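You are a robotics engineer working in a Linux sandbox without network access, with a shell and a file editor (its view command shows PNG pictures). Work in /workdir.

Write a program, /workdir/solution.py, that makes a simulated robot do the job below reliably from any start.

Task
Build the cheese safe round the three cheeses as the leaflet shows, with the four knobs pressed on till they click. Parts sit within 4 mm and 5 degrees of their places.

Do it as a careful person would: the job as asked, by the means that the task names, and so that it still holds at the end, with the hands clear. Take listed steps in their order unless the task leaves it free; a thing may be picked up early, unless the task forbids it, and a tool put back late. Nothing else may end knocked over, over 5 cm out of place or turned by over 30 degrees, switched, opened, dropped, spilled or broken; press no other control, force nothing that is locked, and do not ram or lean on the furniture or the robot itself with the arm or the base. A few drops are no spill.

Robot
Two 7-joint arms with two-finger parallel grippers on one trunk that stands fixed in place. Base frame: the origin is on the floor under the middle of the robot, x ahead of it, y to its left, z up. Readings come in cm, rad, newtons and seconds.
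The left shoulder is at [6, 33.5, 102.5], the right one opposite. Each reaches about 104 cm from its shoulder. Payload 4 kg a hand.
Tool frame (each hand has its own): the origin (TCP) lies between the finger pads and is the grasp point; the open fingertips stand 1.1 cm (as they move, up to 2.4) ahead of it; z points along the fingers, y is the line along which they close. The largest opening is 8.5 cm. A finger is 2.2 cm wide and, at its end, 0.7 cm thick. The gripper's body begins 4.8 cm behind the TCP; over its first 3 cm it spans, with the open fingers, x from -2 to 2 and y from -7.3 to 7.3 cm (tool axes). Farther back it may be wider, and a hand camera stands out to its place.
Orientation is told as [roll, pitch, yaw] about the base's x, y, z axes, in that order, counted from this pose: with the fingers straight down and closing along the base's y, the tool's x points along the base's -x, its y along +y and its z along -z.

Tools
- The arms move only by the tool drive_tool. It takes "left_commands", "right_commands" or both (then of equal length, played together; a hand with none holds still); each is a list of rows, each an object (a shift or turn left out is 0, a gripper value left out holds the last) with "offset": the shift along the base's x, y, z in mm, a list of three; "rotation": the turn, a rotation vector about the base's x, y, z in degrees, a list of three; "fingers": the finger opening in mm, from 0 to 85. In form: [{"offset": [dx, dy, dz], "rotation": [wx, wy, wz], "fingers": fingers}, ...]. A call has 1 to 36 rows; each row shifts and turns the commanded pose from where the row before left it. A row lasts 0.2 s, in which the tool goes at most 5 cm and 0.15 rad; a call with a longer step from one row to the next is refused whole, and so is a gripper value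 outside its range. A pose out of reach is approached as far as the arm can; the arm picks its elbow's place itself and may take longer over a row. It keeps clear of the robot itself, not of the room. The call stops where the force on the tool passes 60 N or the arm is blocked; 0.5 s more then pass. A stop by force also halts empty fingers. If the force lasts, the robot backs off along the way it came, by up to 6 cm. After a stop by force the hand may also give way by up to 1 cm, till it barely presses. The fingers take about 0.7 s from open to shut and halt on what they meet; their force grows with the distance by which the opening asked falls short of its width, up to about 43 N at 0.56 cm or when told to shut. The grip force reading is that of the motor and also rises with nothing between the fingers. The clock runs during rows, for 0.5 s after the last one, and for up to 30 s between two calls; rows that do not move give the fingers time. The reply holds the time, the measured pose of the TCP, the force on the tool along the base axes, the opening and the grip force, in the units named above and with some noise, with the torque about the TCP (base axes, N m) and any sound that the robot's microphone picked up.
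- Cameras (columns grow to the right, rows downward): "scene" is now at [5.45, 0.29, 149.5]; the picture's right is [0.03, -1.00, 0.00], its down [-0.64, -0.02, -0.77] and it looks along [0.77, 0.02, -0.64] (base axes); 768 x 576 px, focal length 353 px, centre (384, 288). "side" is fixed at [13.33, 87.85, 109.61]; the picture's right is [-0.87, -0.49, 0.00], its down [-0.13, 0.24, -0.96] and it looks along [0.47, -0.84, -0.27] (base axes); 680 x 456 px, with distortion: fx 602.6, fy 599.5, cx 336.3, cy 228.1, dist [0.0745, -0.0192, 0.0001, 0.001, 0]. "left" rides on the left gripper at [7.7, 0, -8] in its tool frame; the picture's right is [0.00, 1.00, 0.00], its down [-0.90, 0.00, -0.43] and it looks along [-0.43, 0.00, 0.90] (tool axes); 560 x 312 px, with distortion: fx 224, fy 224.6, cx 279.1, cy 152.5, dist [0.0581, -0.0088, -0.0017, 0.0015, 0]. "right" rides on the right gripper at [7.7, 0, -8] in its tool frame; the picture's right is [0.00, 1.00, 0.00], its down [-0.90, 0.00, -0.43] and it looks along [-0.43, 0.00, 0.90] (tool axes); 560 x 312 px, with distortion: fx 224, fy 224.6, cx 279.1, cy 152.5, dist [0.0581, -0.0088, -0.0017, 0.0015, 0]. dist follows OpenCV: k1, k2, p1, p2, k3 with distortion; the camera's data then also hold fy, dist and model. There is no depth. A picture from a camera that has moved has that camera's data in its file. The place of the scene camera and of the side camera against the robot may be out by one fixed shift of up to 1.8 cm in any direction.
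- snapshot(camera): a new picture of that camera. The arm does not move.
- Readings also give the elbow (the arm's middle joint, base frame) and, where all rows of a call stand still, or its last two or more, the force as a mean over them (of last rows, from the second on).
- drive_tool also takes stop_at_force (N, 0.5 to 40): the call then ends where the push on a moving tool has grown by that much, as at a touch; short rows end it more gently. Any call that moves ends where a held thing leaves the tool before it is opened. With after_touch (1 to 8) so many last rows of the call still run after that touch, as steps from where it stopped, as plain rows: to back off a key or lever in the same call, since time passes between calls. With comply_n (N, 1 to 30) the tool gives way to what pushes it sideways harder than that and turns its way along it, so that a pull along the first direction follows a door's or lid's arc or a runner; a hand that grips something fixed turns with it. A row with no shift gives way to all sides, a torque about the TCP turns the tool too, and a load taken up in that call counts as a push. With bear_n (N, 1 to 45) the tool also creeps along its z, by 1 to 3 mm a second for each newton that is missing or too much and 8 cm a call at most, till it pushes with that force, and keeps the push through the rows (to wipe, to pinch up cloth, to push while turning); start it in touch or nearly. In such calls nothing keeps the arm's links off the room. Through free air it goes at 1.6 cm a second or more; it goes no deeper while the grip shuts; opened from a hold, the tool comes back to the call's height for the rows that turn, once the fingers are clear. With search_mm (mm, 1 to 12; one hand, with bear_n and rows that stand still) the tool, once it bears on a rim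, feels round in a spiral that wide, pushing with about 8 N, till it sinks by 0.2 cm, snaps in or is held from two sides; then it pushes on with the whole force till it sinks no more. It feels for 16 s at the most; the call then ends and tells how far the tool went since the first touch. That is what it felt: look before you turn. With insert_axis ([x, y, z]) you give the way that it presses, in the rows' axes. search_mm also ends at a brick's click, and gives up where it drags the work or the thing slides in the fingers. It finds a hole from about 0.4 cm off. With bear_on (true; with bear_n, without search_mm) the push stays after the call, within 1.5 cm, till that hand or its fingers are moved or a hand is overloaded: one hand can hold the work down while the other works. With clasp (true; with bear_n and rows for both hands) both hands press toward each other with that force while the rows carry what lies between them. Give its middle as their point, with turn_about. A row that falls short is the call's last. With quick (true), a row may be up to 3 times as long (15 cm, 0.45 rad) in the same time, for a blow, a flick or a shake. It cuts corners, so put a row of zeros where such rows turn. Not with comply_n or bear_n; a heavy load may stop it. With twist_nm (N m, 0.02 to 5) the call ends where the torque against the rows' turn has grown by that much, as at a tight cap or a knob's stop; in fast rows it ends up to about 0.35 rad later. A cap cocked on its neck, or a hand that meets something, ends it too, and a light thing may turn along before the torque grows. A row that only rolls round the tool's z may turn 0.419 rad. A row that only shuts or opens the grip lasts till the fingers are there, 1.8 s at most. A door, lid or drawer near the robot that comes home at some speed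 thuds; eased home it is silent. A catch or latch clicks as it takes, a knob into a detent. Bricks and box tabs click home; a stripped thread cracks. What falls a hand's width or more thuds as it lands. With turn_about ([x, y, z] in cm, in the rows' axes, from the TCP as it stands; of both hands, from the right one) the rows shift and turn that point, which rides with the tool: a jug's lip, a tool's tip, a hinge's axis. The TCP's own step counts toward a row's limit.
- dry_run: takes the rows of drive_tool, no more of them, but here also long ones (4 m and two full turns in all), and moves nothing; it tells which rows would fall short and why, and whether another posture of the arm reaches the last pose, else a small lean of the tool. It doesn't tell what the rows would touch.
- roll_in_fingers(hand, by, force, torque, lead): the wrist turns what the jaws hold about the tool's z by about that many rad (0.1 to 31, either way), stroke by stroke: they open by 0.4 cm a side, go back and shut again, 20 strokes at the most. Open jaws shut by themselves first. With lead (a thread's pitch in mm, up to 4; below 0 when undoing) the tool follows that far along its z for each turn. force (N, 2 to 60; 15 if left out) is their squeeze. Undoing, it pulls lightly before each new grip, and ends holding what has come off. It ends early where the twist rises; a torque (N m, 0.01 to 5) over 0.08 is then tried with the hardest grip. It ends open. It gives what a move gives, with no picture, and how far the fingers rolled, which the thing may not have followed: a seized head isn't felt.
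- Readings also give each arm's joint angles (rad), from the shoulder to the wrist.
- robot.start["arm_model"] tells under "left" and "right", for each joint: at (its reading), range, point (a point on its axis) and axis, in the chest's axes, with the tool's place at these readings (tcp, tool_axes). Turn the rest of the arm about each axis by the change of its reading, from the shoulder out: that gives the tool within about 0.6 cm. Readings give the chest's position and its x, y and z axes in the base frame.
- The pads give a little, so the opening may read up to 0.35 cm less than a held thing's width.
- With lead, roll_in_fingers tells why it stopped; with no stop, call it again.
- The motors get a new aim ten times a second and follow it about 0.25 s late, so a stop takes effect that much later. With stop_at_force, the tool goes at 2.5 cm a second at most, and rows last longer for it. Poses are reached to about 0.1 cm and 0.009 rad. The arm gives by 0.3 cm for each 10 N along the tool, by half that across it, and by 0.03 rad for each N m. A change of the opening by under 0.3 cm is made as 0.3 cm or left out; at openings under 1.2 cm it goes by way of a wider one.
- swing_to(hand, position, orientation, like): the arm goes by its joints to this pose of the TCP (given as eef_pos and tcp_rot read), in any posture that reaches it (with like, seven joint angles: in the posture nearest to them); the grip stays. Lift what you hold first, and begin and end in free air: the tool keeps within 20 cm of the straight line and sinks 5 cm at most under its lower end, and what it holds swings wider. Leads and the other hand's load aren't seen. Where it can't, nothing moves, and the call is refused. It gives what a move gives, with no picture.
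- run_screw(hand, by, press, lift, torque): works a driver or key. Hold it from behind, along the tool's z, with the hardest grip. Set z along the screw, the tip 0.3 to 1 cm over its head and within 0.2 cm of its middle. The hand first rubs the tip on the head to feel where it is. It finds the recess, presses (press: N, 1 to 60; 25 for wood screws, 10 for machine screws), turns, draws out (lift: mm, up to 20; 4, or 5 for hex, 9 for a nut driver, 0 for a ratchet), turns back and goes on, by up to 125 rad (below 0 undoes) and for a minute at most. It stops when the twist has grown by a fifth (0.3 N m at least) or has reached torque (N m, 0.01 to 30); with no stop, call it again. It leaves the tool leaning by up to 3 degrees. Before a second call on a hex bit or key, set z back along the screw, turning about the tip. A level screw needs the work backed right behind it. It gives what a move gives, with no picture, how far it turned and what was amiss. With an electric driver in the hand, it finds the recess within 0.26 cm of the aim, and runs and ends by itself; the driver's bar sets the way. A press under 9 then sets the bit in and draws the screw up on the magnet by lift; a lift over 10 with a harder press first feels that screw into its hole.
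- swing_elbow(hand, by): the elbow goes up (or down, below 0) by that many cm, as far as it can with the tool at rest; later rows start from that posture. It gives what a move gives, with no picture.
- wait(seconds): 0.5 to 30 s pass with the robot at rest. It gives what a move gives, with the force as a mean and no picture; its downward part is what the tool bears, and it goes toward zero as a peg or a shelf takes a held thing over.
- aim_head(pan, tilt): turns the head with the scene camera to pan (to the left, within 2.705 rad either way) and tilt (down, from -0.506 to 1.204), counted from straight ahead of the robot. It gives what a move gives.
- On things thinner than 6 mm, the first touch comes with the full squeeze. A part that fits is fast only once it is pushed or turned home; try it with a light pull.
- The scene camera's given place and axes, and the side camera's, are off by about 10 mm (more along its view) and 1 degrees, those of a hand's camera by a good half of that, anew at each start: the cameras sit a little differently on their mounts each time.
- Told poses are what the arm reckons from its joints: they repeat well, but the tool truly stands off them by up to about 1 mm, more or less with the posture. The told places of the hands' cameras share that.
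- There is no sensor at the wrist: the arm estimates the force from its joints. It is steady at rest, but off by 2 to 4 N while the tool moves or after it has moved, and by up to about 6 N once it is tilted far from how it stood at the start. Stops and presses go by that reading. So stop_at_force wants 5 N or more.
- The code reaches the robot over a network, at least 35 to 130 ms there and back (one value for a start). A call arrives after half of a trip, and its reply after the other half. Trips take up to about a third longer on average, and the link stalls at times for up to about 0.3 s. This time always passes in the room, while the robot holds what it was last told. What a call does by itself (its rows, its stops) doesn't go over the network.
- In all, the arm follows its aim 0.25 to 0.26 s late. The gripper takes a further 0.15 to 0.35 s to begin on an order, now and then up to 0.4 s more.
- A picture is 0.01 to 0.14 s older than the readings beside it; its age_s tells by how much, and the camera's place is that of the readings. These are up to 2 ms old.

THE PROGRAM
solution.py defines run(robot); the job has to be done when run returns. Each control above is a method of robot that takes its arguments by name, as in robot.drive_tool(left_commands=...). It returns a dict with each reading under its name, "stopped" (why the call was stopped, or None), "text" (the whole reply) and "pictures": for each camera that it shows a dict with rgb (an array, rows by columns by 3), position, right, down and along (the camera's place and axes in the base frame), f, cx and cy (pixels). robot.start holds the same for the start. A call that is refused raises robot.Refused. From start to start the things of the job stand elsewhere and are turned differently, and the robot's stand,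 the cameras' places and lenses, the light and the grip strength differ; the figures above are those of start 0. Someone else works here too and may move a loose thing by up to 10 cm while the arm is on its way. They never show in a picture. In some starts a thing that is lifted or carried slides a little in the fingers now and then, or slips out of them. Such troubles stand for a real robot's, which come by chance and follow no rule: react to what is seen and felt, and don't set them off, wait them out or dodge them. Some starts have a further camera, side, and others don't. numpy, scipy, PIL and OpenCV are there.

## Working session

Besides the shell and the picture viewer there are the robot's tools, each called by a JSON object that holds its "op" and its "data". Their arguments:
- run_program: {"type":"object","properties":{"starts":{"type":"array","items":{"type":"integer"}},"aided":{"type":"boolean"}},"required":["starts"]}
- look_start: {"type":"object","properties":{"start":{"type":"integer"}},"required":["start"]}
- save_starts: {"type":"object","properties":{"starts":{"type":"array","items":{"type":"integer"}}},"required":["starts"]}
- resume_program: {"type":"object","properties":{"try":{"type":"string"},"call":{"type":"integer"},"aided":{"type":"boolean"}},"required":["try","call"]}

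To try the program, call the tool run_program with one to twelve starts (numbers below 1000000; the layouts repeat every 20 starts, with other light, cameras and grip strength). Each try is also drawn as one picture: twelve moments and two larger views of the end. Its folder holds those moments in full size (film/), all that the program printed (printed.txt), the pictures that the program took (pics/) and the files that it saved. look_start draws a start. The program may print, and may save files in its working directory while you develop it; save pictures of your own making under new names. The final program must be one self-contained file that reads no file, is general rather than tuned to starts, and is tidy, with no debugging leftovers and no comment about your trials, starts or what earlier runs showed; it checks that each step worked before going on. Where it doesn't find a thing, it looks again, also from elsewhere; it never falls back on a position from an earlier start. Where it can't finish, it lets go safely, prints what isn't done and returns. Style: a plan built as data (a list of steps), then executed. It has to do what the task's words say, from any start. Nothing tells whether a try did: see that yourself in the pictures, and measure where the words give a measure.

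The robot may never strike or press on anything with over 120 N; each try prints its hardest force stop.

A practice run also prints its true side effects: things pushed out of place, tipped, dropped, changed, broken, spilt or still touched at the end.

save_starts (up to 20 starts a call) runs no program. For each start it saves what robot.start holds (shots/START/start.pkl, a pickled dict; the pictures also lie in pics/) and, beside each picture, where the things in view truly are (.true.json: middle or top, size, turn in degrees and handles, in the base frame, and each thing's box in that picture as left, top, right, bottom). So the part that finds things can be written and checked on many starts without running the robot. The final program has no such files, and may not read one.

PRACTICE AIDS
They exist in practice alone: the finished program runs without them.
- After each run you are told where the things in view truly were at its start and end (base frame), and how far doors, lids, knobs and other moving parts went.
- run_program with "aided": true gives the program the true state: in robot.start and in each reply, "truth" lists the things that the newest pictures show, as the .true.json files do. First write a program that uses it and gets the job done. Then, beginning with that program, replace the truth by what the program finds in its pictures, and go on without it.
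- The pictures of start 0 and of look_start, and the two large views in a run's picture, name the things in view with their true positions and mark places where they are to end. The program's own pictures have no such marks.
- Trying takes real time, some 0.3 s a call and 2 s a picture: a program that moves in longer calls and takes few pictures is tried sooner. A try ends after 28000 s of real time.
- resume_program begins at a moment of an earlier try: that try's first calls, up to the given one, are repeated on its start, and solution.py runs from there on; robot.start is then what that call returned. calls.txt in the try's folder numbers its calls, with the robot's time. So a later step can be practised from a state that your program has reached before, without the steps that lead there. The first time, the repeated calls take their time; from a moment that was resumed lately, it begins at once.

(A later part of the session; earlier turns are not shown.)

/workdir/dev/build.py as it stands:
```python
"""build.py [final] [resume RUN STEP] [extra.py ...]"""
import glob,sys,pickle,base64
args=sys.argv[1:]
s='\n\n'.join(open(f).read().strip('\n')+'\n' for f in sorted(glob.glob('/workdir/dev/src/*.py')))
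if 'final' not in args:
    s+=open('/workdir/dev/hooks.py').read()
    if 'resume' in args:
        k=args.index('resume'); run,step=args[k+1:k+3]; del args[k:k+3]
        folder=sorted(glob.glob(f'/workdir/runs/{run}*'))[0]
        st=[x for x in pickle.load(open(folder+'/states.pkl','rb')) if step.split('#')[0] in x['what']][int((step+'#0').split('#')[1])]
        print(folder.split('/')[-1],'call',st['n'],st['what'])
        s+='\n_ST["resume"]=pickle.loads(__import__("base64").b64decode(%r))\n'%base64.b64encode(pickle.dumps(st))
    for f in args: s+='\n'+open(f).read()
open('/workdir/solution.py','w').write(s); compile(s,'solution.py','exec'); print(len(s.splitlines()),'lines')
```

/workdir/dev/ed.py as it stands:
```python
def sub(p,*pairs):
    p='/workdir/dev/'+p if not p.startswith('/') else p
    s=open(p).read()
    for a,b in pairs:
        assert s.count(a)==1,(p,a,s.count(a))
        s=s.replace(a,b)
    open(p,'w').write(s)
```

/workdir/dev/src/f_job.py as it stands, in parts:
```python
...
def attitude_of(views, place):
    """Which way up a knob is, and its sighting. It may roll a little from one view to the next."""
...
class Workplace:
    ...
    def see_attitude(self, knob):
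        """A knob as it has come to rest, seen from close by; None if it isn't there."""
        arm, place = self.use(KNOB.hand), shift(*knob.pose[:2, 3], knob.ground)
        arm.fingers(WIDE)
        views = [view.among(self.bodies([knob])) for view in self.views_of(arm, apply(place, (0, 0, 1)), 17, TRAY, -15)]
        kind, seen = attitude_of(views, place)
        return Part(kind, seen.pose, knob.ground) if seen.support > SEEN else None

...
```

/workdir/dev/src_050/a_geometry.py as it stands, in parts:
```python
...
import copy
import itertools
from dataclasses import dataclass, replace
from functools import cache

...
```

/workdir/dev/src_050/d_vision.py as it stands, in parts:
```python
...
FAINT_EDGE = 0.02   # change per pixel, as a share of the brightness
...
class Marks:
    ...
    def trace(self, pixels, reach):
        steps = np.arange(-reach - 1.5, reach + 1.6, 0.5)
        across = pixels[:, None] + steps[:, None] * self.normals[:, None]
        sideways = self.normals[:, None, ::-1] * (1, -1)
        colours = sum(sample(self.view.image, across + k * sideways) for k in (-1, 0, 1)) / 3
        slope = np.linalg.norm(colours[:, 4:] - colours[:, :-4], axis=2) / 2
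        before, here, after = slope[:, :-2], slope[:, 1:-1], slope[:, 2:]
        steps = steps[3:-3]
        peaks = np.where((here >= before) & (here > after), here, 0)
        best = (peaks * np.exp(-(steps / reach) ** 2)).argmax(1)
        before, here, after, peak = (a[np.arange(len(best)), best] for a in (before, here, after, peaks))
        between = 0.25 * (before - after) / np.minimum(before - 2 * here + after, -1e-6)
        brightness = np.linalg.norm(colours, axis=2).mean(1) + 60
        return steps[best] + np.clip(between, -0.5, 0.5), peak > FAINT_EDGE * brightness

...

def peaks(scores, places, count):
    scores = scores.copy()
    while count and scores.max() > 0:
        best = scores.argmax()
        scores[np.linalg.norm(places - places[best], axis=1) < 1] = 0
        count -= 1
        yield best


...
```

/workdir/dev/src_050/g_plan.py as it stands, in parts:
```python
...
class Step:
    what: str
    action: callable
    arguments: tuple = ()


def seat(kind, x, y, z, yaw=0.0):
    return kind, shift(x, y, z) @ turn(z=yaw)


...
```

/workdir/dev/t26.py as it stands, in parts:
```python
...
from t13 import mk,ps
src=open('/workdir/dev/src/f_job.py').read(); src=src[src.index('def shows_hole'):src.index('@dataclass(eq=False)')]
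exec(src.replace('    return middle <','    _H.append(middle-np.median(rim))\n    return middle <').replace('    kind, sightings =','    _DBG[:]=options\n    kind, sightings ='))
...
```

View /workdir/view/a.png

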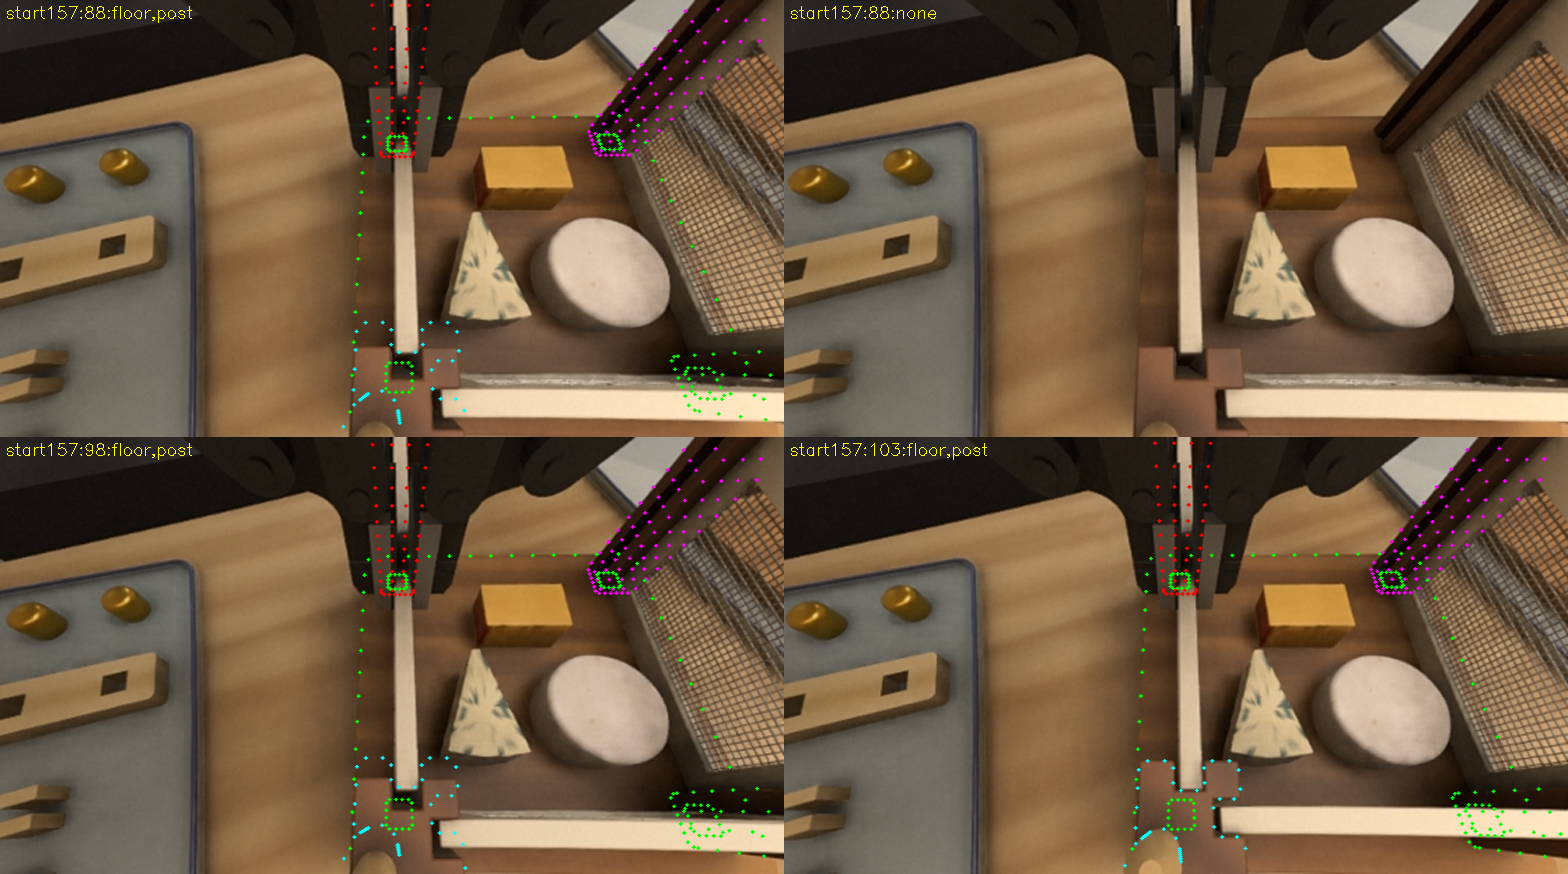

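```bash
cd /workdir; grep -l "was refused" runs/*/log.txt | tail -3
```

```text
(no output)
```

```bash
cd /workdir/dev; cp ../solution.py /tmp/hooks_build.py; python3 build.py final; awk 'length>120{print FILENAME": "FNR}' ../solution.py; python3 -m pyflakes ../solution.py 2>&1 | head; python3 - <<'E'
import re,ast
s=open('/workdir/solution.py').read()
t=ast.parse(s)
names=set()
for n in ast.walk(t):
    if isinstance(n,(ast.FunctionDef,ast.ClassDef)): names.add(n.name)
for n in t.body:
    if isinstance(n,ast.Assign):
        for x in ast.walk(n.targets[0]):
            if isinstance(x,ast.Name): names.add(x.id)
for n in sorted(names):
    c=len(re.findall(r'\b'+n+r'\b',s))
    if c<2: print('unused',n)
# unused parameters / locals
for f in ast.walk(t):
    if isinstance(f,ast.FunctionDef):
        used={x.id for x in ast.walk(f) if isinstance(x,ast.Name) and isinstance(x.ctx,ast.Load)}
        st={x.id for x in ast.walk(f) if isinstance(x,ast.Name) and isinstance(x.ctx,ast.Store)}|{a.arg for a in f.args.args}
        u=st-used-{'_','self'}
        if u: print(f.name,u)
attrs=set(re.findall(r'self\.(\w+)\s*[,=]',s))
for a in attrs:
    if len(re.findall(r'\.'+a+r'\b',s))<2: print('attr',a)
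E
```

```text
1947 lines
python3.13: No module named pyflakes
```

```bash
cd /workdir; ls runs/050_start140 runs/050_start140/film; grep -h pulled runs/050*/log.txt; grep -rl "Refused" dev/*.py | head; grep -h -i "refus" runs/*/calls.txt | head -3
```

```text
runs/050_start140:
calls.txt
film
film.png
log.txt
pics
printed.txt
snaps.pkl
solution.py
states.pkl

runs/050_start140/film:
00_0s.png
01_48s.png
02_92s.png
03_132s.png
04_199s.png
05_307s.png
06_451s.png
07_586s.png
08_723s.png
09_850s.png
10_1056s.png
11_1242s.png
  pulled 2.5 (53.76 -0.64 74.00 y22.6 t0.0)
  pulled 8.0 (52.87 5.03 74.00 y-12.0 t0.0)
  pulled 7.0 (58.94 -2.38 74.00 y0.3 t0.0)
  pulled 5.5 (58.22 -0.90 74.00 y1.7 t0.0)
  pulled 11.5 (55.64 5.64 74.00 y-14.7 t0.0)
  pulled 8.0 (52.33 5.08 74.00 y1.6 t0.0)
  pulled 8.5 (60.03 -6.46 74.00 y1.6 t0.0)
  pulled 7.5 (55.85 0.74 74.00 y-2.1 t0.0)
dev/e7.py
```

View /workdir/runs/050_start140/film.png

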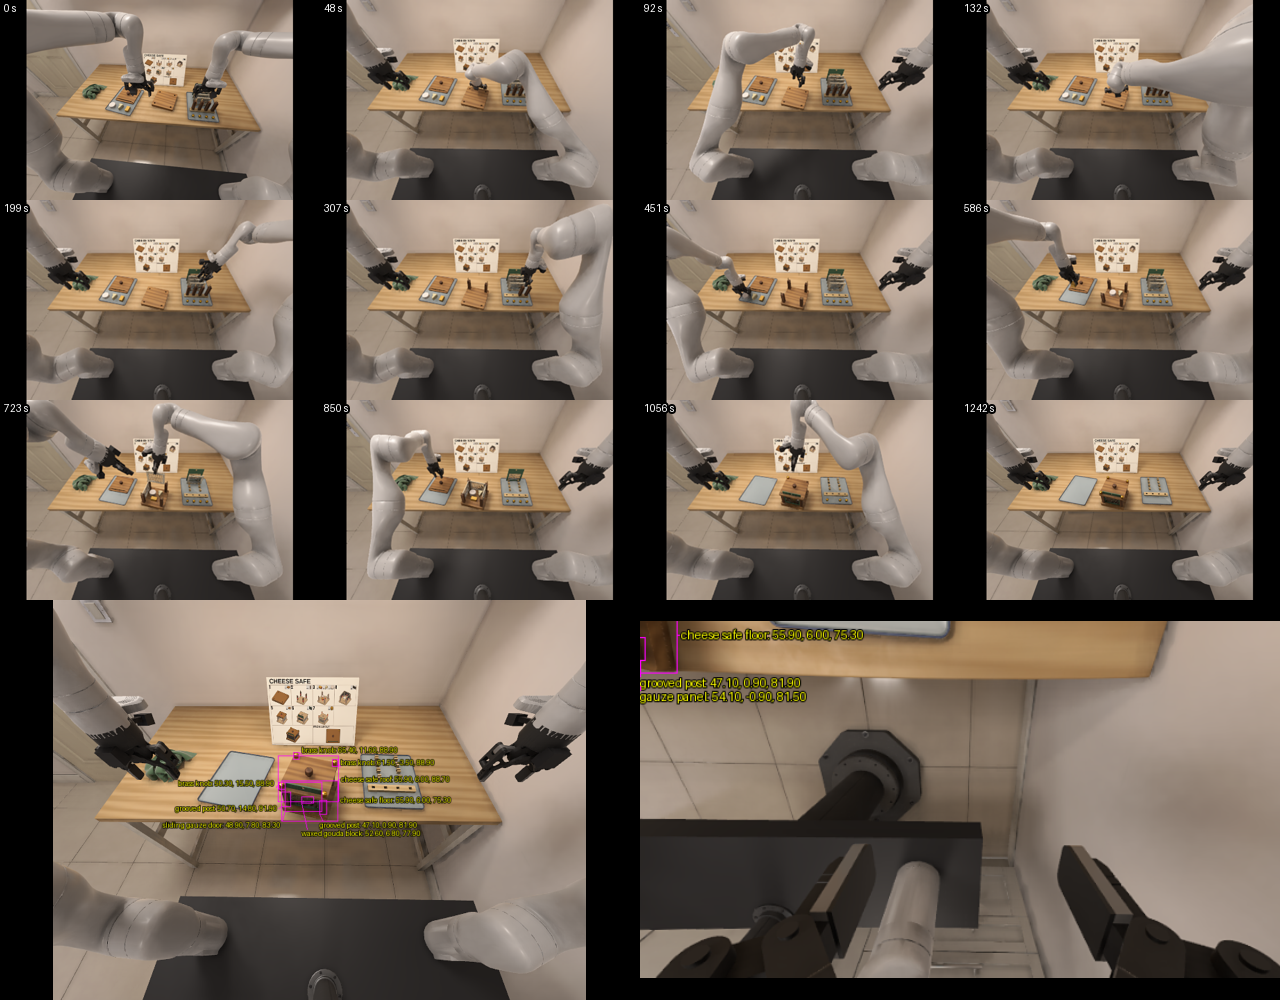

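```bash
cd /workdir; grep -n "Refused" dev/e7.py; grep -rn -i "refused" runs/0[01]*/printed.txt runs/0[01]*/log.txt 2>/dev/null | head -5 | cut -c1-250; ls dev/x_*; cat dev/x_miss.py | head -30
```

```text
5:        except robot.Refused as e: log('refused',e)
runs/003_start10/printed.txt:1:['Refused', 'start']
runs/004_start10/printed.txt:1:['Refused', 'start']
dev/x_door.py
dev/x_hem.py
dev/x_miss.py
dev/x_miss2.py
dev/x_one.py
dev/x_par.py
dev/x_tip.py
dev/x_v.py
# practice harness: the first try of each pane is mis-aimed
PLAN[:]=PLAN[:[s.what for s in PLAN].index('slide in the door')+1]
_lower=Job.lower; _done=set()
def _lw(self,grasp,seated):
    if grasp.kind.face and grasp.name not in _done:
        _done.add(grasp.name); S=self.floor@grasp.seat; m=_MISS[grasp.name]; log('  INJECT',m)
        seated=S@shift(*m)@inverse(S)@seated
    r=_lower(self,grasp,seated); log('  lower ->',r); return r
Job.lower=_lw
```

```bash
cd /workdir/runs; for f in 0[2-5]*/log.txt; do grep -H -B6 "SLIP" $f | grep -E "SLIP|held thing" | sed -e 's/\/log.txt//' -e 's/stopped in row.*//' | cut -c1-170; done | grep -v "^03[1-9]\|^04[01]" | head -70; ls | wc -l
```

```text
029_start4-    #666 t880 r  [53.75, -32.05, 91.27] F [0.5, -0.5, 1.8] w 0.0 22.1 
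029_start4:  SLIP back right knob tool (53.76 -32.06 91.29 y-134.8 t0.4) picked (53.76 -32.02 74.46 y-0.0 t0.0)
030_start12-    #677 t879 r  [38.83, -24.92, 91.25] F [2.1, -0.8, -2.4] w 0.0 32.5 
030_start12:  SLIP front left knob tool (38.85 -24.94 91.20 y-89.7 t0.3) picked (38.95 -24.94 74.35 y-0.0 t0.0)
030_start13-    #442 t601 r  [55.76, -29.88, 87.77] F [0.0, 1.7, -1.7] w 0.0 27.9 
030_start13:  SLIP back panel tool (55.78 -29.88 87.77 y-82.9 t0.1) picked (55.78 -29.94 74.42 y7.1 t0.1)
030_start6-    #721 t982 r  [40.4, -46.2, 91.2] F [0.9, -0.5, -0.5] w 0.0 21.4 
030_start6:  SLIP back right knob tool (40.41 -46.20 91.20 y-90.2 t0.5) picked (40.46 -46.20 74.36 y-0.0 t0.0)
042_start41-    #501 t696 l 85.0 [37.95, 42.03, 107.95] F [0.2, 0.9, -0.9] w 8.47 0.0 
042_start41:  SLIP right panel tool (58.40 -32.78 87.67 y-90.6 t0.5) picked (58.34 -32.81 74.37 y-0.5 t0.4)
042_start57-    #772 t1054 r  [33.49, -36.07, 92.26] F [-0.4, -0.2, 0.8] w 0.0 35.3 
042_start57:  SLIP back right knob tool (33.50 -36.07 92.26 y45.0 t9.4) picked (33.21 -36.31 74.49 y-0.0 t0.0)
044_start42-    #528 t743 r  [69.4, -28.74, 87.8] F [0.9, 0.3, -2.9] w 0.0 34.8 
044_start42:  SLIP right panel tool (69.40 -28.74 87.80 y-90.4 t0.3) picked (69.38 -28.81 74.42 y-0.4 t0.1)
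044_start55-    #494 t687 r  [64.32, -29.02, 87.86] F [1.3, 2.3, -1.8] w 0.0 23.9 
044_start55:  SLIP back panel tool (64.33 -29.02 87.86 y-101.0 t5.1) picked (64.26 -28.62 74.46 y-11.2 t1.2)
044_start55-    #706 t989 r  [49.74, -18.09, 94.92] F [2.3, 1.5, 0.1] w 0.0 22.2 
044_start55:  SLIP back left knob tool (49.75 -18.08 94.93 y-179.6 t10.3) picked (50.07 -18.08 74.47 y-0.0 t0.0)
044_start59-    #484 t687 r  [65.02, -30.64, 87.99] F [-1.1, -1.1, 0.2] w 0.0 23.9 
044_start59:  SLIP back panel tool (65.01 -30.64 87.97 y-89.9 t15.2) picked (65.27 -30.43 74.33 y-0.0 t1.5)
045_start42-    #549 t772 r  [69.34, -28.71, 87.84] F [-0.6, 0.8, -1.6] w 0.0 34.8 
045_start42:  SLIP right panel tool (69.35 -28.72 87.85 y-90.5 t0.4) picked (69.39 -28.81 74.43 y-0.5 t0.1)
046_start69-    #1092 t1466 r  [37.65, -39.01, 95.73] F [0.3, 0.4, -2.0] w 0.0 18.7 
046_start69:  SLIP front left knob tool (37.65 -39.01 95.73 y180.0 t0.4) picked (37.69 -39.03 74.47 y-0.0 t0.0)
049_start121-    #533 t759 r  [58.25, -32.74, 87.68] F [0.7, -1.6, -1.3] w 0.0 25.7 
049_start121:  SLIP right panel tool (58.24 -32.74 87.67 y-90.4 t3.2) picked (58.26 -32.64 74.47 y-0.7 t0.5)
049_start122-    #520 t724 r  [69.12, -28.79, 101.02] F [-1.8, 0.0, 0.3] w 0.0 34.4 
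049_start122:  SLIP right panel tool (69.12 -28.78 101.03 y-90.3 t2.9) picked (69.18 -28.64 74.56 y-0.4 t1.1)
049_start130-    #822 t1103 r  [36.85, -32.97, 89.25] F [-0.3, 1.0, -2.3] w 0.0 19.4 
049_start130:  SLIP front right knob tool (36.86 -32.96 89.25 y-180.0 t0.2) picked (36.88 -33.01 74.32 y-0.0 t0.0)
050_start134-    #313 t455 l 51.75000000000001 [40.1, 34.37, 77.14] F [-0.2, -0.7, 0.7] w 5.45 0.1 
050_start134:  SLIP camembert tool (40.05 34.34 94.79 y44.9 t0.2) picked (40.10 34.35 74.40 y-0.0 t0.0)
050_start157-    #935 t1318 r  [34.0, -39.02, 88.5] F [0.7, 1.2, -0.3] w 0.0 28.5 
050_start157:  SLIP front right knob tool (33.99 -39.02 88.48 y-74.9 t0.3) picked (35.25 -47.32 74.42 y-0.0 t0.0)
050_start157-    #996 t1394 r  [36.71, -38.17, 79.09] F [-1.0, 0.2, -1.6] w 0.0 27.9 
050_start157:  SLIP front right knob tool (36.70 -38.17 79.10 y179.8 t0.3) picked (36.73 -38.13 74.25 y-0.0 t0.0)
131
```

```bash
cd /workdir/dev; python3 - <<'E'
from ed import sub
sub('src/f_job.py',
("""        kind, seen = attitude_of(views, place)
        return Part""","""        if not views:
            return None
        kind, seen = attitude_of(views, place)
        return Part"""))
sub('src/d_vision.py',
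("""        best = (peaks * np.exp(-(steps / reach) ** 2)).argmax(1)
        before, here, after, peak = (a[np.arange(len(best)), best] for a in (before, here, after, peaks))""",
"""        chosen = (crests * np.exp(-(steps / reach) ** 2)).argmax(1)
        before, here, after, crest = (a[np.arange(len(chosen)), chosen] for a in (before, here, after, crests))"""),
("        peaks = np.where((here >= before)","        crests = np.where((here >= before)"),
("return steps[best] + np.clip(between, -0.5, 0.5), peak > FAINT_EDGE * brightness","return steps[chosen] + np.clip(between, -0.5, 0.5), crest > FAINT_EDGE * brightness"),
("""def peaks(scores, places, count):
    scores = scores.copy()""","""def peaks(scores, places, count):
    \"\"\"The indices of the highest scores that lie apart from each other.\"\"\"
    scores = scores.copy()"""),
("""        best = scores.argmax()
        scores[np.linalg.norm(places - places[best], axis=1) < 1] = 0
        count -= 1
        yield best""","""        top = scores.argmax()
        scores[np.linalg.norm(places - places[top], axis=1) < 1] = 0
        count -= 1
        yield top"""))
sub('src/a_geometry.py',("import itertools\n","import itertools\nfrom collections.abc import Callable\n"))
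sub('src/g_plan.py',("action: callable","action: Callable"))
import re
s=open('src/g_plan.py').read()
s=s.replace('def seat(','def placed(').replace(': seat(',': placed(')
open('src/g_plan.py','w').write(s)
E
python3 build.py final; awk 'length>120{print FILENAME": "FNR}' ../solution.py; cd ..; python3 -c "import solution; print(len(solution.PLAN))"; grep -n "open(\|pickle\|truth\|print(" solution.py; rm -rf dev/src_051; cp -r dev/src dev/src_051
```

```text
1951 lines
27
1949:            print(f"Stopped: {trouble}. Not done: " + "; ".join(s.what for s in PLAN[number:]))
1951:    print("The cheese safe is built.")
```

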